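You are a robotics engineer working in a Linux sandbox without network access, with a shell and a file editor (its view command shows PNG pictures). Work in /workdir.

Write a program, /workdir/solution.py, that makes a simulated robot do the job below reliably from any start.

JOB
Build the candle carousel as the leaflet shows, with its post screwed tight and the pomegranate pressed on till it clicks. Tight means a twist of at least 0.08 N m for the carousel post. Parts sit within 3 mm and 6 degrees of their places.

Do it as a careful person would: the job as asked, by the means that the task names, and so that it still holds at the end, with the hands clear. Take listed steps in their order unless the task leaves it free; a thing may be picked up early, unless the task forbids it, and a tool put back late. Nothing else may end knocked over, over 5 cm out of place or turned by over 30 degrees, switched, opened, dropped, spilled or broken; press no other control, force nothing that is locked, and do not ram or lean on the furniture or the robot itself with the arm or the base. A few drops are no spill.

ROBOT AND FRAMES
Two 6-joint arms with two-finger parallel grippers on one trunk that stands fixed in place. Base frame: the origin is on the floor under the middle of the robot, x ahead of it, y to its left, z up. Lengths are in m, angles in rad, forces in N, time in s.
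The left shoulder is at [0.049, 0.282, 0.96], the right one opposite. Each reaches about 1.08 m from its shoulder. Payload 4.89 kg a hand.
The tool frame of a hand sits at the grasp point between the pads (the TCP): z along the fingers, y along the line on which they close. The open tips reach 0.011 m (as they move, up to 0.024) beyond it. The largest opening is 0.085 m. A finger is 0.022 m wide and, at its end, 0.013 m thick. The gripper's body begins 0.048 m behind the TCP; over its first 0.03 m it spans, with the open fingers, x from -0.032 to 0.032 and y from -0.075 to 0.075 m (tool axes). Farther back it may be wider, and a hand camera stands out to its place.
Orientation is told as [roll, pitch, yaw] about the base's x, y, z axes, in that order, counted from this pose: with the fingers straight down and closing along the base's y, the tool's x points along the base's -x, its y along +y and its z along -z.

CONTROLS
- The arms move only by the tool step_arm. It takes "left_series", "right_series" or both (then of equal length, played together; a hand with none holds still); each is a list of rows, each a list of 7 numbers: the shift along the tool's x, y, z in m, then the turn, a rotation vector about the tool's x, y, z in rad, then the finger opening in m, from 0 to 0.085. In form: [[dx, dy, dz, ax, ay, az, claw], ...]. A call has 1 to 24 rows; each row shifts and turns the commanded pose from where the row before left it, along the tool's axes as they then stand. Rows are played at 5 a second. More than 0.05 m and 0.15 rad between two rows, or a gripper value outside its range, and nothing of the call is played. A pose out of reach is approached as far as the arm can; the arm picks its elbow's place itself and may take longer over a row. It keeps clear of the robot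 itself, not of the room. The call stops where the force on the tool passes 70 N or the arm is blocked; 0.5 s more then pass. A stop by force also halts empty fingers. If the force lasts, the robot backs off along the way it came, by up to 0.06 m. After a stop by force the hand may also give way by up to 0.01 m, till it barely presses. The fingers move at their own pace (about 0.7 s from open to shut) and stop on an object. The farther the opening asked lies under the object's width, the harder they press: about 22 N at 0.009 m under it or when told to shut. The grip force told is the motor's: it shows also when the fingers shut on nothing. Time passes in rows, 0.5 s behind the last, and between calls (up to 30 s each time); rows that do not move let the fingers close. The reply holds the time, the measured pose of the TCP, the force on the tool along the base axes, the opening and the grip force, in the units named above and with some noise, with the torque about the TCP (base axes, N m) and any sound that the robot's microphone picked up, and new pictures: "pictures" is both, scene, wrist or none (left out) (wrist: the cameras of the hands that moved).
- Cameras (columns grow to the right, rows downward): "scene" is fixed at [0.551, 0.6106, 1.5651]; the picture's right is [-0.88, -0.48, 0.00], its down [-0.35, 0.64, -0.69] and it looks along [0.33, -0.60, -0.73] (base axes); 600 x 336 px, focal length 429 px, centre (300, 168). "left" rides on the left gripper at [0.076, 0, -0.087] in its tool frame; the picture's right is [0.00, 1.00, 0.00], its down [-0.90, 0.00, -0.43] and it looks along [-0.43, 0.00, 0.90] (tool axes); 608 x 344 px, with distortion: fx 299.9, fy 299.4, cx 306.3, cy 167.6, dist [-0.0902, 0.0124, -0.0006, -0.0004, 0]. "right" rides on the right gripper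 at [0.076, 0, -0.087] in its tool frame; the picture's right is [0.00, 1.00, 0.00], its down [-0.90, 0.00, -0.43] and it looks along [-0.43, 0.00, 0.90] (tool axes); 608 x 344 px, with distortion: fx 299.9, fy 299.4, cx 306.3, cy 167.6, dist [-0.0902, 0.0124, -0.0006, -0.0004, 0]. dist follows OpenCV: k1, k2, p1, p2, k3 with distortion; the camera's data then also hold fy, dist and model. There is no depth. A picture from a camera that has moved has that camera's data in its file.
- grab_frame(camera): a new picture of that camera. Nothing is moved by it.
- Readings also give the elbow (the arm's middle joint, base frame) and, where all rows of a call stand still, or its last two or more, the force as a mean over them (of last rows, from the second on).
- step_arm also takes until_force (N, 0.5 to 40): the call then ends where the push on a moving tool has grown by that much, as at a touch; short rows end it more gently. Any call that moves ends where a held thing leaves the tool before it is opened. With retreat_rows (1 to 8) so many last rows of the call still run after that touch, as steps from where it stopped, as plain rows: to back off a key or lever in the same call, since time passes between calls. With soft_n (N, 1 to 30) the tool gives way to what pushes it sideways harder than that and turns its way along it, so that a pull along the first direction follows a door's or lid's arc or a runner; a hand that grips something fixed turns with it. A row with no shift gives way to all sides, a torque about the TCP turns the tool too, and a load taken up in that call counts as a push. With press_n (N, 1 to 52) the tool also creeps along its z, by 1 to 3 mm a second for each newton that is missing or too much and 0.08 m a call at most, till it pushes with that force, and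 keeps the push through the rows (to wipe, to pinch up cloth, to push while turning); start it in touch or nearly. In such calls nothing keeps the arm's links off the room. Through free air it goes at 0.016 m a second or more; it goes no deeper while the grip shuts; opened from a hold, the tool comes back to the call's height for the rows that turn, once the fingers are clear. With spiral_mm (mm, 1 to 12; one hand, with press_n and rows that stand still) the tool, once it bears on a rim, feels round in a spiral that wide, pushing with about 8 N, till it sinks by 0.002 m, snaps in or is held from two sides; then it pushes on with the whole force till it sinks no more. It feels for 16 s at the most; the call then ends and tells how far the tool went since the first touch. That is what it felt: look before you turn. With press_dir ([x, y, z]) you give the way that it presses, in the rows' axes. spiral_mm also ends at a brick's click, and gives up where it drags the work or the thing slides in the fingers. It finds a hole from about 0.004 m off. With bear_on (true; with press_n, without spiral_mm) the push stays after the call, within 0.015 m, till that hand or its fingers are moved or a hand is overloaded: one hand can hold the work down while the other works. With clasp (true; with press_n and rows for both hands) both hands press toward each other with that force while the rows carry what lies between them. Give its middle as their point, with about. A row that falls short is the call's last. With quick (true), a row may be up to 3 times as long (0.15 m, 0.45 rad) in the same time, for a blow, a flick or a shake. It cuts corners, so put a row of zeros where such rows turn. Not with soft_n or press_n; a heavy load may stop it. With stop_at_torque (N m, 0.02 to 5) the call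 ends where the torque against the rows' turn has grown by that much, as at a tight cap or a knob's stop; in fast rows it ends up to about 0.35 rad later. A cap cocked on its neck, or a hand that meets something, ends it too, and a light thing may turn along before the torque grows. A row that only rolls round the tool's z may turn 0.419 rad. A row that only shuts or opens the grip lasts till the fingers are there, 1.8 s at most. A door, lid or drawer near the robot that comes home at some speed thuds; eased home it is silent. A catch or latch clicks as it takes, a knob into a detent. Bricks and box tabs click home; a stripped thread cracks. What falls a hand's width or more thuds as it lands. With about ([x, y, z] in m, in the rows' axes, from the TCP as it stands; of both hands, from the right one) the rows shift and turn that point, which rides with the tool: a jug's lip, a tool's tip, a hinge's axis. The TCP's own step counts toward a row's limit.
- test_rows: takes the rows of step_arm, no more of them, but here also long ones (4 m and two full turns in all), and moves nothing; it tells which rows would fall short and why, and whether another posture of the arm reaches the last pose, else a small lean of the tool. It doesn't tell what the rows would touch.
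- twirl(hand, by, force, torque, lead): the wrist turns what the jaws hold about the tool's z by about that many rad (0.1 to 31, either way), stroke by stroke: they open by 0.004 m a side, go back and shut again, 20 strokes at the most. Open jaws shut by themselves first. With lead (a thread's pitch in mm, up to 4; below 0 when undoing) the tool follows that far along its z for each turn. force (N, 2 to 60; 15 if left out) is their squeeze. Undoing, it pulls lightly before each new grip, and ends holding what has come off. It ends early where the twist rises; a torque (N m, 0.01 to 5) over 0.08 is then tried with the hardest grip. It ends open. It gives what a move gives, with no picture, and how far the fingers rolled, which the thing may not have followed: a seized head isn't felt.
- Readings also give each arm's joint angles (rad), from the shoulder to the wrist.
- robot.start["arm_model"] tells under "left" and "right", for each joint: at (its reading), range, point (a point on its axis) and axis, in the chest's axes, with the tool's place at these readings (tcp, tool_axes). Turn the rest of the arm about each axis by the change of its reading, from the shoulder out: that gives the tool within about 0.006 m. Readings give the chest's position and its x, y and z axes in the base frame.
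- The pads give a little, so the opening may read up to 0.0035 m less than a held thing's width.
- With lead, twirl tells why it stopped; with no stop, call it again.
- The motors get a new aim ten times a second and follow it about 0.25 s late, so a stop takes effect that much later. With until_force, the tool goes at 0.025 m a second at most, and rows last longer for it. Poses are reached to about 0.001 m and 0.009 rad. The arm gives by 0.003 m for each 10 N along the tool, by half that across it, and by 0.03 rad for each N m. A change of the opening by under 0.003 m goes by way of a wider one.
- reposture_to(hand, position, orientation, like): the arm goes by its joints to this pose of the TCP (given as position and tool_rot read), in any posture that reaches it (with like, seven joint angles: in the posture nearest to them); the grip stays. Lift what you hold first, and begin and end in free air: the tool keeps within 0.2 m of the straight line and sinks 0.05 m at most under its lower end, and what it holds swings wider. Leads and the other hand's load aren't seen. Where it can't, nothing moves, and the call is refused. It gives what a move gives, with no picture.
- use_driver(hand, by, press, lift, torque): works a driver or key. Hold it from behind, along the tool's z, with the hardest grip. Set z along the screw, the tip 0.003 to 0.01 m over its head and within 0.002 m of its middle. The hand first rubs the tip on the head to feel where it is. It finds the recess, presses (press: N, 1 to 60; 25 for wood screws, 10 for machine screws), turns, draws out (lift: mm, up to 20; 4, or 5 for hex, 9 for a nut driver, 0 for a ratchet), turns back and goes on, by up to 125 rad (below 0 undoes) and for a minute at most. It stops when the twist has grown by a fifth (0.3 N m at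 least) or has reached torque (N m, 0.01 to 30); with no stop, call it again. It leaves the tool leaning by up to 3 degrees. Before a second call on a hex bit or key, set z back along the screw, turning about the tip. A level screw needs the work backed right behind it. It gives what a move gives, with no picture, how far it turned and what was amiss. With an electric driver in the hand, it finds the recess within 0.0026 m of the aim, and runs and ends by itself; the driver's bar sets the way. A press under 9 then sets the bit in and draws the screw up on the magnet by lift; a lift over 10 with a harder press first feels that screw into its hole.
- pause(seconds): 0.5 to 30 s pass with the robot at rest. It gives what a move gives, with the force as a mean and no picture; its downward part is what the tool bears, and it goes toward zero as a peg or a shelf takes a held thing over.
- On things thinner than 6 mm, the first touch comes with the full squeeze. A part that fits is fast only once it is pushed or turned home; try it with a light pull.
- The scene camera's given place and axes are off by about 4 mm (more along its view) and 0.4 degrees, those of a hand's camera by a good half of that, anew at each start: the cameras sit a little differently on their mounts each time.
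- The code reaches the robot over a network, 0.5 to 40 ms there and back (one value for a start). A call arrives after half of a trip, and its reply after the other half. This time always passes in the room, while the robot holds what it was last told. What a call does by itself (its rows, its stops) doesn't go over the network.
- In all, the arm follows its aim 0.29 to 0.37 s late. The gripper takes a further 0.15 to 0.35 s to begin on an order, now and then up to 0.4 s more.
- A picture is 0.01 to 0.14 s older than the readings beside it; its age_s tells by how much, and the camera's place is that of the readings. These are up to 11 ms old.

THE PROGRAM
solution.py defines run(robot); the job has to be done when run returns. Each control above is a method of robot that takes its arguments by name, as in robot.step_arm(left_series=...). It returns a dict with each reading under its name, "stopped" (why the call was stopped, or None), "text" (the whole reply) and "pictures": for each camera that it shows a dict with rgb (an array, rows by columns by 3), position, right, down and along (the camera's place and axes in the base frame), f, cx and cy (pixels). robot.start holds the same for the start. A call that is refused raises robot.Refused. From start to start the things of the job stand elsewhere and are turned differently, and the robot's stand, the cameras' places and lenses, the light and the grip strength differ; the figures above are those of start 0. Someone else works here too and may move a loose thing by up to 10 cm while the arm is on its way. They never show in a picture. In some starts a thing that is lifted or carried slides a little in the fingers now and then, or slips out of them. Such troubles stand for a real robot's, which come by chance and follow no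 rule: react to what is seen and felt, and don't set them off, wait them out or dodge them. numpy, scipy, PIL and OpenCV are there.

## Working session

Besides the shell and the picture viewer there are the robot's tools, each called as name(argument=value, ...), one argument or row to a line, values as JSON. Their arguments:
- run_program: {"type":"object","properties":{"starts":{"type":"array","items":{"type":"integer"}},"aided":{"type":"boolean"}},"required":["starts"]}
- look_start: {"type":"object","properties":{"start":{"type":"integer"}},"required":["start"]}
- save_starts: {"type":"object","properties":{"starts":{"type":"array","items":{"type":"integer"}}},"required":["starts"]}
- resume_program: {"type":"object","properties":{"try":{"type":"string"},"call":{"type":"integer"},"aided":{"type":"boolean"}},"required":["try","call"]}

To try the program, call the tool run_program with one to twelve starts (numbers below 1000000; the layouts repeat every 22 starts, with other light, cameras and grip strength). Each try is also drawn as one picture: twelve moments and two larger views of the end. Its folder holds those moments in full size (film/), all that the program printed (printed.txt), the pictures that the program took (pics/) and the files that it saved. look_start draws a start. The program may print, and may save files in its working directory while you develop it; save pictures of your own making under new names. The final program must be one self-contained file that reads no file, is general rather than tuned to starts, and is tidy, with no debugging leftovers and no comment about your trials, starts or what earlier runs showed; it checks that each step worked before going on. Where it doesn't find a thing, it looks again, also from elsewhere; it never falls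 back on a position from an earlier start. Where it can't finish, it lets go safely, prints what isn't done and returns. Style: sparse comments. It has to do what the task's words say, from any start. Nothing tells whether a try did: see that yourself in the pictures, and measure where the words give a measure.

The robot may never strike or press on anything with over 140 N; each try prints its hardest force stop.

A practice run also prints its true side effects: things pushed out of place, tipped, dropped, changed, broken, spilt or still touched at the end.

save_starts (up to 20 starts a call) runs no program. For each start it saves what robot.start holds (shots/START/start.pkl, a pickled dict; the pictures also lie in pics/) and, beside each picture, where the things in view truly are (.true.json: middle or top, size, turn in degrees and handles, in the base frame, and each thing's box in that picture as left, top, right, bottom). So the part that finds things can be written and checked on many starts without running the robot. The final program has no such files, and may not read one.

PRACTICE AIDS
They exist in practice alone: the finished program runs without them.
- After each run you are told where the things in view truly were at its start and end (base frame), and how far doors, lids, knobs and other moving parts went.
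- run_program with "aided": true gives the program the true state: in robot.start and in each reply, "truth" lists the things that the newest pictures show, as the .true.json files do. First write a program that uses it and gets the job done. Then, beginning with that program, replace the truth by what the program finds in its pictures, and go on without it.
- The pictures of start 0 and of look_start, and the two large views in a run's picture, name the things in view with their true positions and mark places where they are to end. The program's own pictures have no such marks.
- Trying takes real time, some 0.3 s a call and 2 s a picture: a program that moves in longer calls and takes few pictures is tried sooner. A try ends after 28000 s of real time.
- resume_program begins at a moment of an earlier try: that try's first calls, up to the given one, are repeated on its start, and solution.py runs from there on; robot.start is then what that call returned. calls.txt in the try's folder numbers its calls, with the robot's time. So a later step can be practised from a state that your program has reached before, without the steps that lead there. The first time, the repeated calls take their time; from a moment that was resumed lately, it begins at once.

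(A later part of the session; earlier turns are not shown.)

```bash
cd /workdir; cat src/g_arm.py src/h_plan.py
```

```text
# ---------------------------------------------------------------- arms

UPPER_ARM, FOREARM, OFFSET, WRIST, TOOL = 0.425, 0.392, 0.134, 0.1, 0.242
LINK_RADIUS = 0.058
HOVER = 0.055
DOWN = np.diag([-1.0, 1.0, -1.0])


def heading(angle):
    return np.stack([np.cos(angle), np.sin(angle), 0 * angle], -1)


class Trouble(Exception):
    """A step didn't go as planned; the text says what was seen or felt."""


class Arm:
    def __init__(self, robot, hand, readings, world):
        self.robot, self.hand, self.readings, self.world = robot, hand, readings, world
        self.side = 1 if hand == "left" else -1
        chest = pose(readings["chest position"], np.array(readings["chest axes"]).T)
        self.base = apply(chest, readings["arm_model"][hand]["point"][0])
        self.rest = pose(self.base + (0.38, -self.side * OFFSET, 0.12), DOWN)
        self.aim = self.T
        self.claw = OPEN
        self.camera = CAMERA
        self.held = self.grips = None
        self.busy = True
        self.heard = ""

    @property
    def T(self):
        R = Rotation.from_euler("xyz", self.readings[self.hand + "_tool_rot"]).as_matrix()
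        return pose(self.readings[self.hand + "_position"], R @ DOWN)

    @property
    def width(self):
        return self.readings[self.hand + "_gripper_width"]

    @property
    def load(self):
        return self.held and (self.held.shape, self.held.held)

    def joints(self, T):
        """Joint angles for tool poses, and their room to the limits (below 0: out of reach, from 1: ample)."""
        x, z = T[..., :3, 0], T[..., :3, 2]
        wrist = T[..., :3, 3] - TOOL * z - self.base
        swing = np.arctan2(wrist[..., 1], wrist[..., 0]) + self.side * np.arcsin(
            OFFSET / np.maximum(np.hypot(wrist[..., 0], wrist[..., 1]), OFFSET))
        u, v = heading(swing), heading(swing + np.pi / 2)
        a = unit(np.cross(z, v))
        ahead, up = dot(wrist - WRIST * a, u), (wrist - WRIST * a)[..., 2]
        reach = np.hypot(ahead, up)
        elbow = np.arccos(np.clip((reach ** 2 - UPPER_ARM ** 2 - FOREARM ** 2) / (2 * UPPER_ARM * FOREARM), -1, 1))
        shoulder = np.arctan2(ahead, up) - np.arctan2(FOREARM * np.sin(elbow), UPPER_ARM + FOREARM * np.cos(elbow))
        pitch, lean = np.arctan2(-a[..., 2], dot(a, u)), np.arcsin(np.clip(dot(z, v), -1, 1))
        roll = np.arctan2(dot(x, np.cross(z, a)), -dot(x, a))
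        room = np.min([(0.808 - reach) / 0.03, (reach - 0.22) / 0.05, (3.0 - np.abs(roll)) / 0.25,
                       (1.2 - np.abs(lean)) / 0.3, (1.5 - np.abs(pitch)) / 0.3], axis=0)
        return np.stack([swing, shoulder, elbow, pitch, lean, roll], -1), room

    def skeleton(self, q):
        """Tool poses for joint angles, with the centres of balls that fill forearm and wrist."""
        swing, shoulder, elbow, pitch, lean, roll = np.moveaxis(q[..., None], -2, 0)
        u, v = heading(swing[..., 0]), heading(swing[..., 0] + np.pi / 2)
        bend = self.base + UPPER_ARM * (np.sin(shoulder) * u + np.cos(shoulder) * Z)
        end = bend + FOREARM * (np.sin(shoulder + elbow) * u + np.cos(shoulder + elbow) * Z)
        a = np.cos(pitch) * u - np.sin(pitch) * Z
        z = np.cos(lean) * np.cross(v, a) + np.sin(lean) * v
        x = np.sin(roll) * np.cross(z, a) - np.cos(roll) * a
        inner = end - self.side * OFFSET * v
        wrist = inner + WRIST * a
        balls = [*np.linspace(bend, end, 7), (end + inner) / 2, inner, (inner + wrist) / 2, wrist]
        return pose(wrist + TOOL * z, np.stack([x, np.cross(z, x), z], -1)), np.stack(balls, -2)

    def call(self, control, **arguments):
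        self.busy = True
        try:
            reply = control(**arguments)
        except self.robot.Refused as refusal:
            raise Trouble(f"the robot refused: {refusal}") from refusal
        self.readings.update(reply)
        if self.held:
            self.held.T = self.T @ self.held.held
        self.heard += "".join(line for line in reply["text"].splitlines() if line.startswith("heard"))
        return reply

    def play(self, poses, picture=False, **options):
        """Plays one row for each pose; tells why it was stopped, or None."""
        steps = inv(np.array([self.aim, *poses[:-1]])) @ np.array(poses)
        rows = [[*map(float, step[:3, 3]), *map(float, rotvec(step[:3, :3])), float(self.claw)] for step in steps]
        for first in range(0, len(rows), 24):
            if picture and first + 24 >= len(rows):
                options["pictures"] = "wrist"
            series = {self.hand + "_series": rows[first:first + 24]}
            stopped = self.call(self.robot.step_arm, **series, **options)["stopped"]
            self.aim = self.on_path([self.aim, *poses[first:first + 24]]) if stopped else poses[first:first + 24][-1]
            if self.held and self.empty():
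                thing, self.held = self.held, None
                self.world.forget(thing)
                self.set_claw(self.grips.width + 0.006)
                raise Trouble(f"a {thing.kind.name} slipped out of the fingers")
            if stopped:
                break
        return stopped

    def on_path(self, path):
        """After a stop the commanded pose lies on the path, as far along as the tool got."""
        fine = np.vstack([blend(a, b, np.linspace(0, 1, 40)) for a, b in zip(path, path[1:])])
        nearest = fine[np.linalg.norm(fine[:, :3, 3] - self.T[:3, 3], axis=1).argmin()]
        return nearest if np.less(gap(nearest, self.T), (0.003, 0.02)).all() else self.T

    def line(self, T, step=0.02, start=None):
        start = self.aim if start is None else start
        distance, angle = gap(start, T)
        count = int(max(distance / step, angle / 0.1)) + 1
        return list(blend(start, T, np.arange(1, count + 1) / count))

    def go(self, poses, picture=False):
        for rows in (poses, [poses[-1]] * 4):
            stopped = self.play(rows, picture)
            if stopped:
                raise Trouble(f"the {self.hand} hand didn't get there: {stopped}")
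            if np.less(gap(self.T, self.aim), (0.006, 0.04)).all():
                return
        self.aim = self.T
        raise Trouble(f"the {self.hand} hand fell short")

    def settle(self, T, within, axis=Z, tip=0 * Z):
        """Eases down `axis` onto a pose till the point `tip` of the tool is on its line; tells whether it touched."""
        start = pose(0.003 * axis) @ T
        for _ in range(4):
            if self.touches(self.line(start, 0.005) + self.line(T, 0.0012, start), 3):
                return True
            if np.linalg.norm(np.cross(apply(self.T, tip) - apply(T, tip), axis)) < within:
                break
            self.aim = blend(self.aim, self.T, [0.5])[0]
        return False

    def touches(self, poses, force):
        """Moves till the push has grown by `force`; tells whether it did."""
        stopped = self.play(poses, until_force=force)
        if stopped and "as much as was asked" not in stopped:
            raise Trouble(stopped)
        return bool(stopped)

    def feel(self, shift, force, step=0.004):
        return self.touches(self.line(pose(shift) @ self.aim, step), force)

    def set_claw(self, width):
        self.claw = float(np.clip(width, 0, OPEN))
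        self.play([self.aim] * 2)

    def empty(self):
        return self.width < self.grips.width - min(0.0045, self.grips.width / 2)

    def view(self):
        """The picture that came with the last move."""
        cover = [(gripper(round(self.width / MM)), self.T)]
        return View(self.readings["pictures"][self.hand], self.T @ self.camera, cover)

    def look(self, poses=()):
        last = poses[-1] if len(poses) else self.aim
        self.go([*poses, last, last], picture=True)
        return self.view()

    def withdraw(self):
        return self.look(self.line(backed(self.aim, HOVER), 0.012))

    def let_go(self, margin):
        """Opens the fingers by a margin and draws them back; gives the picture from there."""
        thing, self.held = self.held, None
        thing.held = None
        self.set_claw(self.grips.width + margin)
        return self.withdraw()

    def calibrate(self, views):
        """Finds the camera's true seat from where its pictures show the open fingers."""
        bare = [copy.copy(view) for view in views]
        for view in bare:
            view.T, view.cover = CAMERA, []
        T, share, _ = fit(gripper(85.2, 5.1), np.eye(4), bare, (), spread(0.003, 0.003), (14, 10, 6, 3, 2, 2))
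        if share > 0.6:
            camera = inv(T) @ CAMERA @ PAD_BIAS
            for view in views:
                view.T = view.T @ inv(self.camera) @ camera
            self.camera = camera


# ---------------------------------------------------------------- planning

STEEPEST = 1.13
DROP_MARGIN = 0.024
PACE = np.array([16, 16, 12, 7, 7, 7])


class Space:
    """The room round one arm as it is now, with some things left out."""

    def __init__(self, world, arm, other, other_pose, without=()):
        self.world, self.arm = world, arm
        clouds = [apply(t.T, t.kind.cloud) for t in world.things if t not in without and t.held is None]
        self.points = np.vstack([apply(world.board, FIXTURE_CLOUD), *clouds])
        self.tree = cKDTree(self.points)
        T, balls = other.skeleton(other.joints(other_pose)[0])
        self.other = np.vstack([balls, apply(T, np.outer((0, -0.08, -0.16), Z))])

    def room_gap(self, points):
        local = apply(inv(self.world.board), points)
        walls = np.minimum(DESK[1, 0] - local[..., 0], local[..., 1] - DESK[0, 1]) - 0.01
        return np.minimum(points[..., 2] - self.world.floor(points) - self.world.unknown_height, walls).min(-1)

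    def clearance(self, T, claw, load=None, cap=0.02):
        """Free distance round hand, arm and load at each pose; below 0 where it touches or can't reach."""
        q, room = self.arm.joints(T)
        least = np.full(len(T), -1.0)
        T, q = T[room > 0], q[room > 0]
        if len(T):
            hand, balls = gripper(round(claw / MM)), self.arm.skeleton(q)[1]
            gaps = [hand.clearance(T, self.points, cap), self.room_gap(apply(T, hand.corners)),
                    self.tree.query(balls, distance_upper_bound=0.1)[0].min(1) - LINK_RADIUS - 0.005,
                    self.room_gap(balls) - LINK_RADIUS]
            own = np.concatenate([balls, apply(T, np.outer((0, -0.08, -0.16), Z))], 1)
            gaps.append(np.linalg.norm(own[:, :, None] - self.other, axis=-1).min((1, 2)) - 0.19)
            if load:
                shape, inside = load
                gaps += [shape.clearance(T @ inside, self.points, cap), self.room_gap(apply(T @ inside, shape.corners))]
            least[room > 0] = np.min(gaps, axis=0)
        return least

    def leg(self, a, b, fine=1):
        """Poses along the straight way between two sets of joint angles."""
        T = self.arm.skeleton(np.linspace(a, b, 9))[0]
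        steps = np.array([gap(A, B) for A, B in zip(T, T[1:])]) / (0.046, 0.14)
        return self.arm.skeleton(np.linspace(a, b, fine * (int(8 * steps.max()) + 1) + 1))[0][1:]

    def stations(self, T):
        """Poses round a pose by way of which it may be reached or left."""
        inward = unit((self.arm.base - T[:3, 3]) * (1, 1, 0))
        shifts = [up * Z + back * inward for up in (0.04, 0.09, 0.15, 0.22, 0.29) for back in (0, 0.07, 0.16)]
        shifts += [up * Z + 0.07 * side for up in (0, 0.17) for side in heading(circle(8))]
        poses = pose([-0.06 * T[:3, 2], *shifts]) @ T
        return poses[poses[:, 2, 3] < 1.14]

    def route(self, goal, claw, load, margin):
        """Rows of poses from the arm's aim to the goal that keep a margin from everything, or None."""
        ends = np.array([self.arm.aim, goal])
        slack, (first, last) = self.clearance(ends, claw, load), self.arm.joints(ends)[0]
        vias = np.vstack([self.stations(T) for T in ends])
        swing, *_, roll = (first + last) / 2
        nodes = np.vstack([first, last, self.arm.joints(vias[self.clearance(vias, claw, load) > margin])[0],
                           (swing, 0.25, 1.55, 0, 0, roll), (swing, -0.2, 1.9, 0, 0, roll)])
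        astray = self.world.inward(self.arm.skeleton(nodes)[0][:, :3, 3], 0.09) * bool(load)
        effort = np.linalg.norm((nodes[:, None] - nodes) * PACE, axis=-1) + 1 + 200 * np.linalg.norm(astray, axis=1)

        @functools.lru_cache(None)
        def free(a, b):
            T = self.leg(nodes[a], nodes[b], 3)
            away = np.linalg.norm(T[:, None, :3, 3] - ends[:, :3, 3], axis=-1)
            need = np.minimum((np.minimum(slack, 0.8 * slack) - 0.001 + 0.25 * away).min(1), margin)
            return all((self.clearance(T[k::3], claw, load) > need[k::3]).all() for k in (2, 0, 1))

        for _ in range(250):
            previous, path = dijkstra(effort, indices=0, return_predecessors=True)[1], [1]
            while path[0] > 0:
                path.insert(0, previous[path[0]])
            if path[0] < 0:
                break
            steps = list(zip(path, path[1:]))
            blocked = next((step for step in steps if not free(*step)), None)
            if not blocked:
                legs = [self.leg(nodes[a], nodes[b]) for a, b in steps]
                return [T for leg in legs for T in (*leg, leg[-1])][:-1]
            effort[blocked] = np.inf
        return None

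    def lift(self):
        """Rows that take a part just gripped clear of its neighbours and away from the desk's edge."""
        arm = self.arm
        inward = self.world.inward(arm.held.centre, 0.08)
        for shift in (inward, inward / 2, 0 * Z, -0.03 * (arm.aim[:3, 2] + Z)):
            rows = pose(np.linspace(0.012 * Z, shift + 0.03 * Z, 4)) @ arm.aim
            if self.clearance(rows, arm.width, arm.load).min() > 0.004:
                break
        return list(rows)

    def viewpoints(self, point, distance, used):
        """Tool poses from which the hand's camera has a clear and new sight of a point, handiest first."""
        R = np.array([rot(yaw * Z) @ DOWN @ rot(pitch * Y) for yaw in circle(12) for pitch in (0.3, 0, -0.3, -0.6)])
        sight = R @ CAMERA[:3, :3] @ unit((0, -0.2, 1))
        T = pose(point - distance * sight - R @ CAMERA[:3, 3], R)
        q, room = self.arm.joints(T)
        cover = self.world.cover(self.arm.held)[1:]
        cost = np.abs(q - self.arm.joints(self.arm.aim)[0]).max(1) + 3 * (1 + sight[:, 2]) - np.minimum(room, 1)
        for k in np.argsort(cost):
            eye = point - distance * sight[k]
            if any(np.linalg.norm(eye - view.eye) < 0.3 * distance for view in used):
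                continue
            if self.clearance(T[k:k + 1], self.arm.claw, self.arm.load)[0] > 0.019 and not any(
                    shape.cast(apply(inv(P), eye), sight[k:k + 1] @ P[:3, :3])[0] < distance - 0.04 for shape, P in cover):
                yield T[k]

    def rate(self, tools, paths, claw, load=None):
        """For each stack of equally good tool poses, the least cost of working at one, and that pose."""
        T = tools.reshape(-1, 4, 4)
        paths = [T, *paths(T)]
        room = np.min([self.arm.joints(P)[1] for P in paths], axis=0)
        least = np.where(room > 0.1, 0.015, 0)
        for P in paths:
            alive = least > 0.0015
            least[alive] = np.minimum(least[alive], self.clearance(P[alive], claw, load, 0.015))
        cost = 2 * (1 - np.minimum(room, 1)) ** 2 + 0.5 * (1 + T[:, 2, 2]) + 0.05 * np.abs(self.arm.joints(T)[0][:, 5])
        cost = np.where(least > 0.0015, cost + 0.012 / np.maximum(least, 1e-4) - 0.8, np.inf).reshape(tools.shape[:-2])
        return cost.min(-1), np.take_along_axis(tools, cost.argmin(-1)[..., None, None, None], -3)[..., 0, :, :]

    def rate_picks(self, thing, grips):
        """Costs and tool poses of taking a part with each grip."""
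        def paths(tools):
            lifted = pose(way_out(thing)) @ tools
            return backed(tools, 0.015), backed(tools, 0.035), backed(tools, HOVER), lifted, backed(lifted, 0.03)

        cost, tools = self.rate(spun(thing.kind, thing.T[None]) @ grips.before[:, None], paths, grips.opening)
        askew = np.abs(grips.before - grips.after).max((1, 2)) > 1e-6
        return np.where(askew & (thing.T[2, 1] > -0.2), np.inf, cost + grips.cost), tools

    def rate_seats(self, kind, holds):
        """Costs and tool poses, by hold and free seat, of putting a part in; a hold is the tool in the part's frame."""
        def paths(tools):
            return raised(tools, depth), raised(tools, depth + 0.03), backed(tools, 0.02), backed(tools, HOVER)

        seats, depth = self.world.base(kind).T @ kind.joint.seats[self.world.free_seats(kind)], kind.joint.depth
        first, index = np.unique(holds.round(9), axis=0, return_index=True, return_inverse=True)[1:]
        cost, tools = self.rate(spun(kind, seats) @ holds[first, None, None], paths, kind.grips.width + 0.006)
        return cost[index.ravel()], tools[index.ravel()]

    def resting_place(self):
        """A tool pose just over a free spot of the mat, with the load as nearly in a handy rest as can be; or None."""
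        thing, claw = self.arm.held, self.arm.grips.width + DROP_MARGIN
        spots = apply(self.world.board, grid((0, 0, 0), (0.09, 0.29), 0.029).reshape(-1, 3))
        free = np.minimum(self.tree.query(spots + 0.01 * Z)[0], 0.09)
        spots = spots[np.argsort(0.1 * np.linalg.norm(spots - self.arm.base, axis=1) - free)[:12]]
        body = np.vstack([apply(thing.held, thing.shape.corners), gripper(round(claw / MM)).corners])
        R = min(thing.kind.rests @ thing.held[:3, :3].T, key=lambda R: R[2, 2])
        for lean in np.linspace(STEEPEST, 0.4, 5):
            leaning = rot(unit(np.cross(Z, R[:, 2])) * max(between(R[:, 2], -Z) - lean, 0)) @ R
            shift = -leaning @ apply(thing.held, thing.shape.centre)
            shift[2] = 0.008 - (body @ leaning[2]).min()
            tools = pose(spots[:, None], rot(circle(24)[:, None] * Z)) @ pose(shift, leaning)
            cost, tools = self.rate(tools, lambda T: (raised(T, 0.04), backed(T, HOVER)), claw, self.arm.load)
            if cost.min() < np.inf:
                return tools[(cost + 0.05 * np.arange(len(cost))).argmin()]
        return None


def way_out(thing):
    """The shift that frees a part from where it lies."""
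    lift = 0.032 if thing.kind is POSTS else thing.kind.joint.depth + 0.003
    return lift * thing.T[:3, 2] if thing.T[2, 2] > 0.98 else 0.008 * Z
```

```bash
cd /workdir; cat src/e_vision.py src/f_find.py | head -c 29500
```

```text
# ---------------------------------------------------------------- pictures

EDGE_NOISE = 0.5
SWELL = 0.7


def ramp(v, low, high):
    return np.clip((v - low) / (high - low), 0, 1)


def colour_maps(rgb):
    """How well each pixel suits each colour class, from 0 to 1."""
    log = np.log(cv2.GaussianBlur(rgb, (0, 0), 0.6) + 4)
    a, b = log[..., 0] - log[..., 1], log[..., 1] - log[..., 2]
    light = log.max(-1)
    plain = ramp(np.abs(a), 0.2, 0.1) * ramp(np.abs(b), 0.24, 0.14)
    maps = np.ones((OTHER + 1,) + a.shape, np.float32)
    maps[RED] = ramp(a - 1.2 * np.maximum(b, 0), 0.17, 0.42) * ramp(a, 0.22, 0.4)
    maps[GREEN] = ramp(-a, 0.08, 0.25) * ramp(b, -0.02, 0.12)
    maps[WHITE] = ramp(np.abs(a), 0.22, 0.1) * ramp(b, 0.33, 0.2) * ramp(b, -0.06, 0.02) * ramp(light, 4.0, 4.5)
    maps[BRASS] = ramp(b - np.clip(a, 0.05, 0.26), 0.13, 0.28) * ramp(a, -0.12, -0.02)
    maps[WOOD] = ramp(a + b, 0.13, 0.27) * ramp(a, 0.0, 0.08) * ramp(b, 0.03, 0.12) * ramp(a - b, 0.3, 0.15)
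    maps[WALNUT] = ramp(a, 0.14, 0.26) * ramp(b, 0.03, 0.15) * ramp(a - b, 0.42, 0.25) * ramp(light, 5.05, 4.75)
    maps[METAL] = plain
    maps[MIRROR] = 1 - np.maximum(maps[RED], maps[GREEN])
    maps[MAT] = ramp(a + b, 0.16, 0.06) * ramp(a + b, -0.35, -0.25) * ramp(np.abs(a), 0.22, 0.14) * ramp(light, 3.9, 4.4)
    around = cv2.morphologyEx(light, cv2.MORPH_CLOSE, np.ones((13, 13), np.uint8))
    maps[DARK] = ramp(around - light, 0.1, 0.35)
    maps[BLACK] = ramp(light, 4.8, 4.3)
    return maps


class View:
    """A picture with its camera; `cover` lists (shape, pose) of what may stand in front."""

    def __init__(self, picture, T, cover=()):
        self.rgb = np.asarray(picture["rgb"], np.float32)
        self.T = T
        self.focal = np.array([picture["f"], picture.get("fy", picture["f"])])
        self.middle = np.array([picture["cx"], picture["cy"]]) + PIXEL
        self.lens = np.array(picture.get("dist", np.zeros(5)), float)
        self.size = np.array(self.rgb.shape[1::-1])
        self.maps = colour_maps(self.rgb)
        self.cover = []
        self.block(*cover)

    def block(self, *cover):
        self.cover += cover
        pixels = np.stack(np.meshgrid(*(np.arange(2, n, 4) for n in self.size)), -1)
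        hidden = self.covered(self.rays(pixels.reshape(-1, 2)), np.full(pixels.size // 2, np.inf))
        hidden = cv2.dilate(hidden.reshape(pixels.shape[:2]).astype(np.uint8), np.ones((3, 3), np.uint8))
        self.clear = cv2.resize(hidden, tuple(self.size), interpolation=cv2.INTER_NEAREST) == 0

    @property
    def eye(self):
        return self.T[:3, 3]

    def distort(self, q):
        k1, k2, p1, p2, k3 = self.lens
        x, y = q[..., 0], q[..., 1]
        r = np.minimum(x * x + y * y, 2.5)
        return np.stack([x * k + 2 * p1 * x * y + p2 * (r + 2 * x * x),
                         y * k + p1 * (r + 2 * y * y) + 2 * p2 * x * y], -1)

    def project(self, points):
        q = (points - self.eye) @ self.T[:3, :3]
        return self.distort(np.clip(q[..., :2] / np.maximum(q[..., 2:], 1e-4), -3, 3)) * self.focal + self.middle

    def rays(self, pixels):
        goal = (np.asarray(pixels, float) - self.middle) / self.focal
        q = goal.copy()
        for _ in range(6):
            q += goal - self.distort(q)
        return unit(np.concatenate([q, np.ones(q.shape[:-1] + (1,))], -1)) @ self.T[:3, :3].T

    def onto(self, pixels, height):
        rays = self.rays(pixels)
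        return self.eye + rays * (height - self.eye[2]) / np.minimum(rays[..., 2:], -1e-3)

    def inside(self, pixels, margin=0):
        return ((pixels >= margin) & (pixels <= self.size - 1 - margin)).all(-1)

    def sample(self, pixels):
        flat = pixels.reshape(-1, 2).T[::-1]
        planes = [map_coordinates(self.rgb[..., c], flat, order=1, mode="nearest") for c in range(3)]
        return np.stack(planes, -1).reshape(pixels.shape[:-1] + (3,))

    def cell(self, pixels):
        u, v = np.moveaxis(np.clip(pixels + 0.5, 0, self.size - 1).astype(int), -1, 0)
        return v, u

    def shows(self, pixels):
        return self.inside(pixels) & self.clear[self.cell(pixels)]

    def suits(self, colour, pixels):
        return self.maps[(colour, *self.cell(pixels))]

    def cast(self, shape, T, rays):
        return shape.cast(apply(inv(T), self.eye), rays @ T[:3, :3])

    def covered(self, rays, distance, cover=()):
        hidden = np.zeros(len(rays), bool)
        for shape, T in [*self.cover, *cover]:
            to = apply(T, shape.centre) - self.eye
            near = ~hidden & (np.linalg.norm(np.cross(rays, to), axis=1) < shape.radius)
            if near.any():
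                hidden[near] = self.cast(shape, T, rays[near])[0] < distance[near]
        return hidden


def match_edges(view, shape, T, reach, cover=(), swell=0.0, step=4.0):
    """Pairs the visible edges of a shape with the edges found within `reach` pixels of them."""
    origin = apply(inv(T), view.eye)
    ends, t = shape.outline(origin, step * np.linalg.norm(origin - shape.centre) / view.focal[0])
    a, b = shape.corners[ends[:, 0]], shape.corners[ends[:, 1]]
    points = a + t * (b - a)
    at = view.project(apply(T, points))
    along = view.project(apply(T, points + 1e-4 * unit(b - a))) - at
    distance = np.linalg.norm(points - origin, axis=1)
    keep = view.inside(at, 3) & (np.linalg.norm(along, axis=1) * distance > 2.5e-5 * view.focal[0])
    ends, t, points, at, along, distance = (v[keep] for v in (ends, t, points, at, unit(along), distance))
    if not len(at):
        return None
    normal = along[:, ::-1] * (1, -1)
    probes = view.rays(at[:, None] + normal[:, None] * np.array([-2, -0.15, 0.15, 2])[:, None]).reshape(-1, 3)
    depth, colour = (v.reshape(-1, 4) for v in view.cast(shape, T, probes))
    colour[colour == MIRROR] = NONE
    beyond = depth[:, 1:3] - distance[:, None]
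    keep = (beyond.max(1) > -3 * MM) & (np.abs(beyond).min(1) < 10 * MM)
    keep &= (colour[:, 0] == colour[:, 1]) & (colour[:, 2] == colour[:, 3]) & (colour != OTHER).all(1)
    keep &= (colour[:, 1] != colour[:, 2])
    keep &= ~view.covered(probes, np.repeat(distance, 4), cover).reshape(-1, 4).any(1)
    if keep.sum() < 3:
        return None
    ends, t, points, at, along, normal, colour = (v[keep] for v in (ends, t, points, at, along, normal, colour))

    outward = 1.0 * (colour[:, 2] == NONE) - (colour[:, 1] == NONE)
    at = at + normal * outward[:, None] * swell
    offsets = np.arange(-reach - 2, reach + 2.1, 0.5)
    line = at[:, None] + normal[:, None] * offsets[:, None]
    profile = sum(view.sample(line + k * along[:, None]) for k in (-1, 0, 1)) / 3
    change = np.linalg.norm(profile[:, 6:-2] - profile[:, 2:-6], axis=-1)
    one, other = colour[:, 1:2], colour[:, 2:3]
    score = change / (change + 12)
    for own, facing, beside in ((one, other, line[:, :-8]), (other, one, line[:, 8:])):
        fits = np.where(own == NONE, 1 - 0.7 * view.suits(facing, beside), view.suits(own, beside))
        score = score * (0.1 + 0.9 * fits)
    peak = (change >= np.roll(change, 1, 1)) & (change >= np.roll(change, -1, 1))
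    peak[:, [0, -1]] = False
    offsets = offsets[4:-4]
    best = np.clip((peak * score * np.exp(-0.5 * (offsets / reach) ** 2)).argmax(1), 1, len(offsets) - 2)
    every = np.arange(len(at))
    left, top, right = (change[every, best + k] for k in (-1, 0, 1))
    shift = offsets[best] + 0.5 * np.clip((right - left) / np.maximum(2 * (2 * top - left - right), 1e-3), -1, 1)
    return dict(view=view, ends=ends, t=t, points=points, normal=normal, found=at + normal * shift[:, None],
                weight=(peak * score)[every, best], outward=outward)


def misfit(match, points):
    return ((match["view"].project(points) - match["found"]) * match["normal"]).sum(-1)


def spread(shift, tilt, axes=np.eye(3)):
    """Covariance of a pose from its standard deviations along and about some axes."""
    R = np.kron(np.eye(2), axes)
    return R @ np.diag(np.r_[np.ones(3) * shift, np.ones(3) * tilt] ** 2) @ R.T


def fit(shape, T, views, cover, doubt, reaches=(6, 4, 2.5, 2, 2)):
    """Lays a shape's edges on those in the pictures; gives the pose and the share and number of points found.

    Blur and reflections let a silhouette swell or shrink, so that is fitted too."""
    anchor, prior, swell = T, np.linalg.inv(block_diag(doubt, SWELL ** 2)), 0.0
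    for reach in reaches:
        matches = [m for m in (match_edges(view, shape, T, reach, cover, swell) for view in views) if m]
        if not matches:
            return T, 0.0, 0
        centre = apply(T, shape.centre)
        r, J = [], []
        for m in matches:
            points = apply(T, m["points"])
            error = misfit(m, points)
            slope = np.stack([misfit(m, points + 1e-5 * e) - error for e in (X, Y, Z)], 1) / 1e-5
            r.append(error + swell * m["outward"])
            J.append(np.c_[slope, np.cross(points - centre, slope), m["outward"]])
        r, J, weight = np.concatenate(r), np.vstack(J), np.concatenate([m["weight"] for m in matches])
        off = np.r_[centre - apply(anchor, shape.centre), rotvec(T[:3, :3] @ anchor[:3, :3].T), swell]
        step = np.zeros(7)
        for _ in range(5):
            w = weight / (1 + ((r + J @ step) / (reach / 4)) ** 2) / EDGE_NOISE ** 2
            step = -np.linalg.solve((J.T * w) @ J + prior, (J.T * w) @ r + prior @ off)
        T, swell = nudge(T, centre, step[:6]), swell + step[6]
    likely = 0.5 + 0.5 * MM * views[0].focal[0] / min(np.linalg.norm(view.eye - centre) for view in views)
    found = ramp(weight, 0.08, 0.3) * ramp(np.abs(r + J @ step), 1.2, 0.5) * ramp(abs(swell), 2 * likely, likely)
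    return T, found.sum() / (len(found) + 2), found.sum()


# ---------------------------------------------------------------- finding things

DESK_GUESS = 0.739
MAT_SIZE = np.array([0.155, 0.35])
MAT_HEIGHT = 0.009
DESK = np.array([(-0.185, -0.61), (0.41, 0.42)])
FIXTURE_CLOUD = RACKS.cloud(4 * MM)
HOLDER = pose(0.11 * X)
LEVEL = spread((0.004, 0.004, 1e-5), (1e-5, 1e-5, 0.1))
RNG = np.random.default_rng(1)


def grid(centre, half, step):
    x, y = (c + np.arange(-h, h, step) for c, h in zip(centre, half))
    return np.stack(np.broadcast_arrays(x[:, None], y, centre[2]), -1)


def peaks(score, count, apart):
    top = score >= cv2.dilate(score, np.ones((apart, apart), np.uint8))
    where = np.argwhere(top)
    return where[np.argsort(-score[top])[:count]]


def blobs(view, height, colour, least, most):
    """Rays to the middles of the patches of one colour and size, the largest first."""
    mask = ((view.maps[colour] > 0.5) & view.clear).astype(np.uint8)
    _, _, stats, middles = cv2.connectedComponentsWithStats(mask)
    scale = np.linalg.norm(view.onto(middles, height) - view.eye, axis=1) / view.focal[0] / MM
    area = stats[:, 4] * scale ** 2 * (view.rays(middles) @ view.T[:3, 2]) ** 3
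    return [(min(area[k] / most, 0.5) / scale[k], view.rays(middles[k]))
            for k in range(1, len(area)) if least < area[k] < most and stats[k, 4] > 10]


def discs(view, radius, places, step):
    """Rays to the most nearly round outlines of one radius in a level plane."""
    pixels = view.project(places)
    seen = cv2.erode(view.shows(pixels).astype(np.uint8), np.ones((5, 5), np.uint8))
    flat = np.log(view.sample(pixels) + 10)
    slope = np.gradient(flat, axis=0) + 1j * np.gradient(flat, axis=1)
    edge = (slope ** 2).sum(-1)
    edge = edge / (np.abs(edge) + 0.003) * seen
    span = np.arange(-int(radius / step) - 3, int(radius / step) + 4)
    offset = span[:, None] + 1j * span
    ring = np.exp(-0.5 * (np.abs(offset) - radius / step) ** 2)
    ring = ring / ring.sum() * np.exp(2j * np.angle(offset))
    score = cv2.filter2D(edge.real, -1, ring.real) + cv2.filter2D(edge.imag, -1, ring.imag)
    return [(score[i, j], unit(places[i, j] - view.eye)) for i, j in peaks(score, 8, 9) if score[i, j] > 0.25]


def colour_score(kind, T, views, greed=0.0):
    """How well the pictures show a part's colours at each of a stack of poses; `greed` rewards covering more."""
    points, vivid, dark = apply(T, kind.points), np.isin(kind.colours, (RED, GREEN)), kind.colours == DARK
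    worth = 2 * (vivid / max(vivid.sum(), 1) + dark / max(dark.sum(), 1)) / len(views)
    total, weight, gain = 0, 2, 0
    for view in views:
        pixels = view.project(points)
        facing = kind.facing[((apply(inv(T), view.eye) - kind.shape.centre) @ SIGHTS.T).argmax(1)] * view.shows(pixels)
        suits, counts = view.suits(kind.colours, pixels), np.minimum(2 * facing, 1) * ~dark
        total, weight = total + dot(counts, suits), weight + counts.sum(1)
        gain = gain + (facing * (suits - 0.5 + 0.3 * dark)) @ worth
    return total / weight + greed * gain


def climb(kind, T, views, doubt):
    """Betters the best of a stack of poses by random steps of about the size of `doubt`."""
    start, score = apply(T, kind.shape.centre), colour_score(kind, T, views, 1)
    for keep, size in zip((40, 30, 20, 15, 10, 8, 6, 5, 4, 3), np.geomspace(1, 0.2, 10)):
        best = np.resize(np.argsort(-score)[:keep], 300)
        T, start = T[best], start[best]
        noise = RNG.normal(0, size, (300, 6)) @ np.linalg.cholesky(doubt).T
        noise[:min(keep, len(score))] = 0
        centre = apply(T, kind.shape.centre)
        T = pose(centre + noise[:, :3], rot(noise[:, 3:])) @ pose(-centre) @ T
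        strayed = np.linalg.norm(centre + noise[:, :3] - start, axis=1)
        score = colour_score(kind, T, views, 1) - 0.03 * (strayed / 0.01) ** 2
    return T[score.argmax()]


class World:
    def __init__(self):
        self.board = None
        self.things = []
        self.last_seen = None

    @property
    def unknown_height(self):
        """How high something may stand that isn't accounted for."""
        return 0.0 if self.all(FOOTS) and self.all(POSTS) else 0.21 if self.built() else 0.17

    def all(self, kind):
        return [thing for thing in self.things if thing.kind is kind]

    def built(self):
        return [thing for thing in self.things if thing.base]

    def base(self, kind):
        return self.all(kind.joint.base)[0]

    def free_seats(self, kind):
        taken = [thing.seat for thing in self.all(kind) if thing.base]
        return [k for k in range(kind.count) if k not in taken]

    def forget(self, thing):
        self.things.remove(thing)
        self.last_seen = np.r_[thing.centre[:2], self.board[2, 3]]

    def cover(self, *without):
        return [(BOARD, self.board)] + [(t.shape, t.T) for t in self.things if t not in without]

    def floor(self, points):
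        on_mat = (np.abs(apply(inv(self.board), points)[..., :2]) < MAT_SIZE + 2 * MM).all(-1)
        height = self.board[2, 3] - MAT_HEIGHT * ~on_mat
        for foot in self.all(FOOTS):
            height = np.where(np.linalg.norm(points[..., :2] - foot.T[:2, 3], axis=-1) < 0.077, foot.T[2, 3], height)
        return height

    def inward(self, points, margin):
        """The shifts that take points to a margin within the desk's edges."""
        local = apply(inv(self.board), points)[..., :2]
        return (np.clip(local, DESK[0] + margin, DESK[1] - margin) - local) @ self.board[:3, :2].T

    def on_desk(self, point):
        return not self.inward(point, -0.025).any()

    def find_board(self, views):
        step = 0.006
        places = grid((0.8, 0, DESK_GUESS), (0.6, 0.8), step)
        total, count = 0, 1e-3
        for view in views:
            pixels = view.project(places)
            total = total + view.shows(pixels) * (view.suits(MAT, pixels) - view.suits(WOOD, pixels))
            count = count + view.shows(pixels)
        plan, best = total / count, (0, None)
        for yaw in np.radians(np.arange(-88, 90, 2)):
            local = grid((0, 0, 0.002), (0.42, 0.42), step) @ rot(yaw * Z)
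            outside = (np.abs(local[..., :2]) - MAT_SIZE).max(-1)
            mask = np.where(outside < 0, 0.3 + 0.7 * (outside > -0.03), -1.0 * (outside < 0.03))
            racks = (np.abs(np.abs(local[..., 1]) - 0.182) < 0.011) & (np.abs(local[..., 0] + 0.04) < 0.08)
            mask[racks] = -2
            score = cv2.filter2D(plan, -1, mask / np.abs(mask).sum(), borderType=cv2.BORDER_CONSTANT)
            if score.max() > best[0]:
                best = score.max(), pose(places.reshape(-1, 3)[score.argmax()], rot(yaw * Z))
        if best[0] < 0.2:
            return False
        T, share, _ = fit(BOARD, best[1], views, (), spread(0.02, (1e-4, 1e-4, 0.05)), (12, 8, 5, 3, 2))
        if share > 0.3:
            self.board = T
        return share > 0.3

    def find_leaflet(self, views):
        face = np.array([(0.45 * h, y, h) for h in (0.008, 0.03, 0.06) for y in np.linspace(-0.2, 0.2, 21)])
        beside = np.array([(-0.01, y, 0) for y in np.linspace(-0.22, 0.22, 21)]
                          + [(x, s * y, 0) for x in (0, 0.01, 0.02) for y in (0.22, 0.23, 0.24) for s in (1, -1)])
        T = self.board @ pose(grid((0.2, 0, -MAT_HEIGHT), (0.06, 0.25), 0.005).reshape(-1, 3))
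        score = 0
        for view in views:
            for points, sign in ((face, -1), (beside, 1)):
                pixels = view.project(apply(T, points))
                score = score + (sign * view.shows(pixels) * (view.suits(WOOD, pixels) - 0.5)).sum(1)
        T, share, _ = fit(LEAFLET, T[score.argmax()], views, (), spread((0.01, 0.01, 1e-4), (1e-4, 1e-4, 0.04)))
        self.things = [t for t in self.things if t.kind is not LEAFLETS] + [Thing(LEAFLETS, T)]
        return share > 0.2

    def explained(self, view, ray, by_patch):
        """Whether a ray meets a known thing that may look like a part."""
        fan = unit(ray + 0.012 * np.array([X, -X, Y, -Y, 0 * X]))
        return view.covered(fan, np.full(5, np.inf), self.cover(*self.all(FOOTS) * by_patch)[1:]).sum() > 1

    def spot(self, view, ray):
        return view.eye + ray * (self.board[2, 3] + 0.012 - view.eye[2]) / min(ray[2], -1e-3)

    def oddities(self, view):
        """Places on the desk where a picture shows red or green that nothing known accounts for."""
        rays = [ray for colour in (RED, GREEN) for _, ray in blobs(view, self.board[2, 3], colour, 20, 3000)]
        return [self.spot(view, ray) for ray in rays if self.on_desk(self.spot(view, ray)) and not self.explained(view, ray, True)]

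    def guess(self, kind, view, ray, by_patch, views, odd):
        """The pose, usual or `odd`, in which a part on this ray would show its colours best."""
        count, level = 1600 if odd else 400, kind is FOOTS
        R = rot(RNG.uniform(0, 7, (count, 1)) * Z) @ rot(RNG.normal(0, 0.06 * (not level), (count, 3)))
        R = R @ RNG.choice(kind.lies if odd else kind.rests, count)
        if odd and not level:
            R[::2] = Rotation.random(count // 2, RNG).as_matrix()
        if by_patch:
            mark = R @ kind.points[kind.colours == kind.patch[0]].mean(0)
        else:
            mark = R @ kind.shape.centre + R[:, :, 2] * R[:, 2:, 2] * kind.disc[1] / 2
        ground = self.floor(self.spot(view, ray))
        lowest = (R[:, 2] @ kind.shape.corners[::3].T).min(1)
        height = ground + mark[:, 2] - lowest + RNG.choice((0, 0, 0, 0.005, 0.012), count) * (not level)
        T = pose(view.eye + ray * ((height - view.eye[2]) / ray[2])[:, None] - mark, R)
        return climb(kind, T, views, LEVEL if level else spread(0.003, 0.15) * (1 if by_patch else 0.2))

    def rested(self, kind, T):
        """The nearest pose in which a round part lies still on the mat or the desk."""
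        rests = kind.lies[:, :, 2] @ rot(-np.arctan2(T[1, 2], T[0, 2]) * Z)
        R = align(T[:3, 2], rests[(rests @ T[:3, 2]).argmax()]) @ T[:3, :3]
        centre = apply(T, kind.shape.centre)
        centre[2] = self.floor(centre) - ((kind.shape.corners - kind.shape.centre) @ R[2]).min()
        return pose(centre - R @ kind.shape.centre, R)

    def test(self, kind, T, views, without=()):
        """Fits a part near a pose; its merit tells how well the pictures bear it out."""
        def attempt(T, doubt, reaches, favour=1.0):
            T, share, count = fit(kind.shape, T, views, self.cover(*without), doubt, reaches)
            return favour * share * count * colour_score(kind, T[None], views, 1)[0], T, share, count

        first, doubt = T, LEVEL if kind is FOOTS else spread(0.005, 0.15)
        tried = [attempt(T, doubt, (6, 5, 4, 3, 2, 2))]
        for twins in kind.twins:
            T = tried[0][1] @ twins
            tried.append(attempt(T[colour_score(kind, T, views, 1).argmax()], doubt, (3, 2, 2)))
        if kind not in (FOOTS, VANES):
            for start in (first, max(tried, key=itemgetter(0))[1]):
                tried.append(attempt(self.rested(kind, start), LEVEL, (6, 4, 3, 2), 1.4))
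        _, T, share, count = max(tried, key=itemgetter(0))
        lowest = apply(T, kind.shape.corners)[:, 2].min() - self.board[2, 3] + MAT_HEIGHT
        buried = np.mean(RACKS.distance(apply(inv(self.board) @ T, kind.cloud)) < 0)
        merit = share * colour_score(kind, T[None], views)[0] / kind.par * ramp(count, 8, 20)
        return Thing(kind, T, merit * (-0.006 < lowest < 0.2 and buried < 0.27))

    def missing(self, kind):
        return kind.count - len(self.all(kind))

    def lacking(self):
        return [kind for kind in (FOOTS, *STEPS) if self.missing(kind)]

    def admit(self, thing):
        if thing.merit > 0.55 and self.missing(thing.kind):
            if all(np.linalg.norm(thing.centre - t.centre) > 0.012 for t in self.things):
                self.things.append(thing)

    def places(self, kind):
        """The holder and the free seats in which a part may stand."""
        bases = [base for base in self.things if kind.joint and base.kind is kind.joint.base and (base.base or base.kind is FOOTS)]
        seats = [base.T @ kind.joint.seats[k] for base in bases for k in self.free_seats(kind)]
        return [self.board @ HOLDER, *(raised(T, THREAD) for T in seats)] if kind is POSTS else seats

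    def search(self, kinds, views, blanks=False):
        """Adds the missing parts that the pictures show; with `blanks`, also those that hide their colour."""
        seeds, level = [], self.board[2, 3] + 0.012
        for kind in filter(self.missing, kinds):
            for T in self.places(kind):
                if colour_score(kind, T[None], views)[0] > 0.35:
                    self.admit(self.test(kind, T, views))
        for view, kind in itertools.product(views, filter(self.missing, kinds)):
            if kind.patch:
                seeds += [(*seed, view, kind, True) for seed in blobs(view, level, *kind.patch)]
            if kind.disc and (blanks or not kind.patch):
                places = grid(view.onto(view.size * (0.5, 0.4), level + 0.003), (0.3, 0.42), kind.disc[0] / 14)
                seeds += [(*seed, view, kind, False) for seed in discs(view, kind.disc[0], places, kind.disc[0] / 14)]
        failed = []
        for _, ray, view, kind, by_patch in sorted(seeds, key=lambda seed: (not seed[4], -seed[0])):
            spot = self.spot(view, ray)
            if not self.missing(kind) or not self.on_desk(spot) or (kind is not FOOTS and self.explained(view, ray, by_patch)):
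                continue
            if sum(k is kind and np.linalg.norm(spot - s) < 0.015 for k, s in failed) > 2:
                continue
            seeing = [v for v in views if v.inside(v.project(spot), -20)]
            seeing = sorted(seeing, key=lambda v: np.linalg.norm(v.eye - spot) * (v is not view))[:4]
            rivals = [k for k in (TEALIGHTS, FINIALS) if by_patch and kind.patch[0] == RED] or [kind]
            best = Thing(kind, None)
            for odd in (False, True):
                for rival in rivals if best.merit < 0.85 else ():
                    T = self.guess(rival, view, ray, by_patch, seeing, odd)
                    if colour_score(rival, T[None], seeing)[0] > 0.45:
                        thing = self.test(rival, T, seeing)
                        best = thing if thing.merit > best.merit + 0.1 * odd else best
            self.admit(best)
            failed.append((kind, spot))

    def search_all(self, views, blanks=False):
        for kinds in ([FOOTS], [POSTS], [VANES], [TEALIGHTS, FINIALS], [HUBS]):
            self.search(kinds, views, blanks)

    def move(self, thing, T):
        """Notes a new pose; what sits on the thing goes along."""
        change, thing.T = T @ inv(thing.T), T
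        for other in self.things:
            if other.base is thing:
                self.move(other, change @ other.T)

    def exposed(self, thing, view):
        """The share of a thing that a picture ought to show."""
        points = apply(thing.T, thing.kind.points)
        rays, distance = unit(points - view.eye), np.linalg.norm(points - view.eye, axis=1)
        return np.mean(view.shows(view.project(points)) & ~view.covered(rays, distance, self.cover(thing)[1:]))

    def refit(self, thing, views):
        """Brings a loose thing's pose up to date, or forgets the thing if it isn't there."""
        found = self.test(thing.kind, thing.T, views, [thing])
        if found.merit > 0.45:
            thing.T = found.T
        else:
            self.forget(thing)
        return found.merit > 0.45

    def update(self, view, wanted):
        """Checks the wanted thing and its neighbours against a picture; tells whether all are as they were."""
        same = True
        for thing in [t for t in self.things if t.kind in STEPS and t.base is None and t.held is None]:
            before = thing.T
            if thing is wanted or (np.linalg.norm(thing.centre - view.eye) < 0.3 and self.exposed(thing, view) > 0.8
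                                   and colour_score(thing.kind, thing.T[None], [view])[0] < 0.6):
                same &= self.refit(thing, [view]) and offset(thing.kind, before, thing.T) < 0.004
        self.search_all([view])
        return same

    def wound(self, hub, views):
        """The seated hub's pose, turned to where the pictures show its slots and its vanes."""
        T, away = hub.seated() @ SPINS, np.pi - np.abs(circle(len(SPINS)) - np.pi)
        slots = np.tile(colour_score(HUBS, T, views, 1).reshape(6, -1).mean(0), 6)
        score = slots + 0.15 * np.exp(-(away / 0.1) ** 2) + 0.15 * (away < np.pi / 6)
        for vane in (thing for thing in self.all(VANES) if thing.base):
            score += colour_score(VANES, T @ VANES.joint.seats[vane.seat] @ DROOP, views)
        return T[score.argmax()]

    def track(self, base, views):
        """Brings the pose of the foot, the post or the hub up to date; tells whether the pictures showed it."""
        if base.kind is HUBS:
            start, doubt = self.wound(base, views), spread((0.003, 0.003, 0.0003), (0.015, 0.015, 0.08))
        else:
            start, doubt = base.seated() if base.base else base.T, LEVEL
        T, share, count = fit(base.shape, start, views, self.cover(base), doubt, (7, 5, 3, 2, 2))
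        seen = share > 0.7 * base.kind.par and count > 25
        if seen:
            self.move(base, T)
        return seen

    def sits(self, thing, view):
        """Whether a picture shows a part in its seat."""
        for hub in (other for other in (thing, thing.base) if other.kind is HUBS):
            self.track(hub, [view])
        seat, centre = thing.seated(), thing.shape.centre
        T, share, _ = fit(thing.shape, seat, [view], self.cover(thing), spread(0.002, 0.06))
        near = np.linalg.norm(apply(T, centre) - apply(seat, centre)) < thing.kind.joint.slack
        return share > 0.6 * thing.kind.par and near and between(T[:3, 2], seat[:3, 2]) < 0.14
```

```bash
cd /workdir; ls; ls tries | tail -10; cat ex/harness.py; cat ex/n.sh
```

```text
__pycache__
ex
make.sh
mont.py
old
pics
runs
shots
solution.py
src
start0
sub.py
top.txt
truth.py
v.png
v2.png

# ================= development harness (not part of the final program)
import pickle, copyreg, time, os, sys
np.set_printoptions(precision=3, suppress=True, linewidth=170)
KINDS = {k.name: k for k in (FOOTS, *STEPS, LEAFLETS)}
ALLGRIPS = [g for k in STEPS for g in (k.grips, *k.spares)]
LOG = dict(calls=0, views=[], events=[])
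def note(*a):
    with open('notes.txt', 'a') as f: print('[%d]' % LOG['calls'], *a, file=f)
_print = print
def print(*a, **k):
    if 'file' in k: return _print(*a, **k)
    _print('[%d]' % LOG['calls'], *a); note('PRINT', *a)
class Spy:
    def __init__(s, robot): s.r = robot; s.start = robot.start; s.Refused = robot.Refused
    def __getattr__(s, name):
        def call(**k):
            LOG['calls'] += 1
            r = getattr(s.r, name)(**k)
            if 'truth' in r: LOG['truth'] = r['truth']
            h = 'left' if 'left_series' in k or k.get('hand') == 'left' else 'right'
            heard = [l for l in r['text'].splitlines() if l.startswith('heard')]
            with open('moves.txt', 'a') as f:
                _print(LOG['calls'], name, h, len(k.get(h + '_series', [])), {a: b for a, b in k.items() if 'series' not in a and a != 'hand'}, 't', r.get('time'), r.get(h + '_position'), 'F', r.get(h + '_contact_force'), 'w', r.get(h + '_gripper_width'), r.get('stopped') or '', *heard, file=f)
            if heard: note(*heard)
            if name == 'step_arm' and k.get('pictures'):
                LOG['views'].append(LOG['calls'])
                pickle.dump(dict(pic=r['pictures'][h], cam=h, read={a: b for a, b in r.items() if a not in ('pictures', 'text')}), open('view%d.pkl' % LOG['calls'], 'wb'))
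            return r
        return call
def dump_state(job):
    W = job.world; ix = {id(t): k for k, t in enumerate(W.things)}
    things = [dict(t.__dict__, kind=t.kind.name, shape=None, base=ix.get(id(t.base)), tried=collections.Counter()) for t in W.things]
    arms = [dict(a.__dict__, robot=None, readings=None, world=None, held=ix.get(id(a.held)), grips=a.grips and ALLGRIPS.index(a.grips)) for a in job.arms]
    rest = {k: v for k, v in job.__dict__.items() if k not in ('arms', 'world')}
    read = {k: v for k, v in job.arms[0].readings.items() if k != 'pictures'}
    pickle.dump(dict(world=dict(W.__dict__, things=things), arms=arms, rest=rest, read=read, calls=LOG['calls']), open('state%d.pkl' % LOG['calls'], 'wb'))
def load_state(path, robot):
    S = pickle.load(open(path, 'rb')); read = S['read']
    job = Job.__new__(Job); job.__dict__.update(S['rest']); W = job.world = World(); W.__dict__.update(S['world'])
    W.things = []
    for d in S['world']['things']:
        t = Thing(KINDS[d['kind']], d['T']); t.__dict__.update({k: v for k, v in d.items() if k not in ('kind', 'shape')}); W.things.append(t)
    for t in W.things: t.base = None if t.base is None else W.things[t.base]
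    job.arms = []
    for d in S['arms']:
        a = Arm(robot, d['hand'], read, W); a.__dict__.update({k: v for k, v in d.items() if k not in ('robot', 'readings', 'world')}); a.held = None if a.held is None else W.things[a.held]; a.grips = None if a.grips is None else ALLGRIPS[a.grips]; job.arms.append(a)
    LOG['calls'] = S['calls']
    return job
def wrap(cls, name, after=None, before=None):
    old = getattr(cls, name)
    def new(self, *a, **k):
        pre = before(self, *a, **k) if before else None
        r = old(self, *a, **k)
        if after: after(self, r, pre, *a, **k)
        return r
    setattr(cls, name, new)
def diff(A, B, axes=None):
    axes = A if axes is None else axes
    return 'mm %s deg %s' % (np.round((B[:3, 3] - A[:3, 3]) @ axes[:3, :3] * 1000, 1), np.round(np.degrees(rotvec(B[:3, :3] @ A[:3, :3].T) @ axes[:3, :3]), 1))
def mid(t, T): return T @ pose((0.018, 0, -0.0128) if t.kind is VANES else (0, 0, 0))
wrap(Job, 'step', before=lambda j: dump_state(j))
wrap(Job, 'take', before=lambda j, arm, t, G, g, tool: note('take', t.kind.name, t.centre, 'tilt %.0f' % np.degrees(between(t.T[:3, 2], Z)), arm.hand, 'set', [t.kind.grips, *t.kind.spares].index(G), 'grip', g, 'pitch %.0f skew %.1f lean %.0f' % (np.degrees(np.arctan2(G.after[g][0, 2], -G.after[g][2, 2])), gap(G.after[g], G.before[g])[1], np.degrees(between(tool[:3, 2], -Z)))))
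wrap(Job, 'sight_load', before=lambda j, arm, v, **k: arm.held.held, after=lambda j, r, pre, arm, v, **k: note('  load' + '(felt)' * bool(k.get('felt')), ' '.join('%.2f' % e[4][1] for e in LOG['events'] if e[0] == LOG['calls'] and e[1] == 'sight_load'), diff(mid(arm.held, pre), mid(arm.held, arm.held.held), np.eye(4))))
wrap(World, 'track', before=lambda w, b, v: b.T, after=lambda w, r, pre, b, v: note('  track', b.kind.name, r, '%.2f n %.0f' % LOG['events'][-1][4][1:], diff(pre, b.T, np.eye(4))))
wrap(World, 'sits', after=lambda w, r, pre, t, v: note('  sits', t.kind.name, r, '%.2f n %.0f' % LOG['events'][-1][4][1:], diff(*(T @ pose(t.shape.centre) for T in (LOG['events'][-1][3], LOG['events'][-1][4][0])))))
wrap(Job, 'insert', before=lambda j, arm, *a: (LOG['calls'], arm.held.held), after=lambda j, r, pre, arm, seat: note('  insert', arm.held.kind.name, r, 'calls', LOG['calls'] - pre[0], 'end', diff(mid(arm.held, arm.held.tool_for(seat, arm.aim) @ arm.held.held), mid(arm.held, arm.held.T), seat)))
wrap(Job, 'lay_down', before=lambda j, arm: note('lay_down', arm.held.kind.name))
wrap(Job, 'look_around', before=lambda j, hints: j.world.lacking() and note('look_around', [k.name for k in j.world.lacking()], len(hints)))
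wrap(World, 'refit', before=lambda w, t, v: t.T, after=lambda w, r, pre, t, v: note('  refit', t.kind.name, r, 'offset %.1f tilt %.0f' % (1000 * offset(t.kind, pre, t.T), np.degrees(between(t.T[:3, 2], Z)))))
wrap(World, 'admit', before=lambda w, t: len(w.things), after=lambda w, r, pre, t: len(w.things) > pre and LOG['calls'] > 10 and note('  found', t.kind.name, t.centre, 'tilt %.0f merit %.2f' % (np.degrees(between(t.T[:3, 2], Z)), t.merit)))
_fit = fit
def fit(shape, T, views, cover, doubt, *a):
    r = _fit(shape, T, views, cover, doubt, *a)
    who = sys._getframe(1).f_code.co_name
    if who == 'attempt': who = sys._getframe(2).f_code.co_name
    if who in ('sits', 'sight_load', 'track'):
        LOG['events'].append((LOG['calls'], who, [k.name for k in KINDS.values() if k.shape is shape][0], T, r, [v.T for v in views]))
    return r
RESUME = None
PATIENCE = 18
_run = run
def run(robot):
    global Job
    robot = Spy(robot); t0 = time.process_time()
    job = load_state(RESUME, robot) if RESUME else Job(robot)
    if RESUME: job.survey = lambda: None
    cls, Job = Job, lambda robot: job
    try: _run(robot)
    finally:
        Job = cls
        pickle.dump(LOG['events'], open('events.pkl', 'wb')); dump_state(job)
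        print('cpu %.0f s, time %s' % (time.process_time() - t0, job.arms[0].readings['time']))
#!/bin/bash
# n.sh run [pattern] : compact notes
grep -h -E "${2:-.}" /workdir/runs/$1/notes.txt | sed 's/  */ /g; s/\[ /[/g; s/-0\. /0 /g; s/-0\.\]/0]/g' | cut -c1-${3:-120}ls: cannot access 'tries': No such file or directory
```

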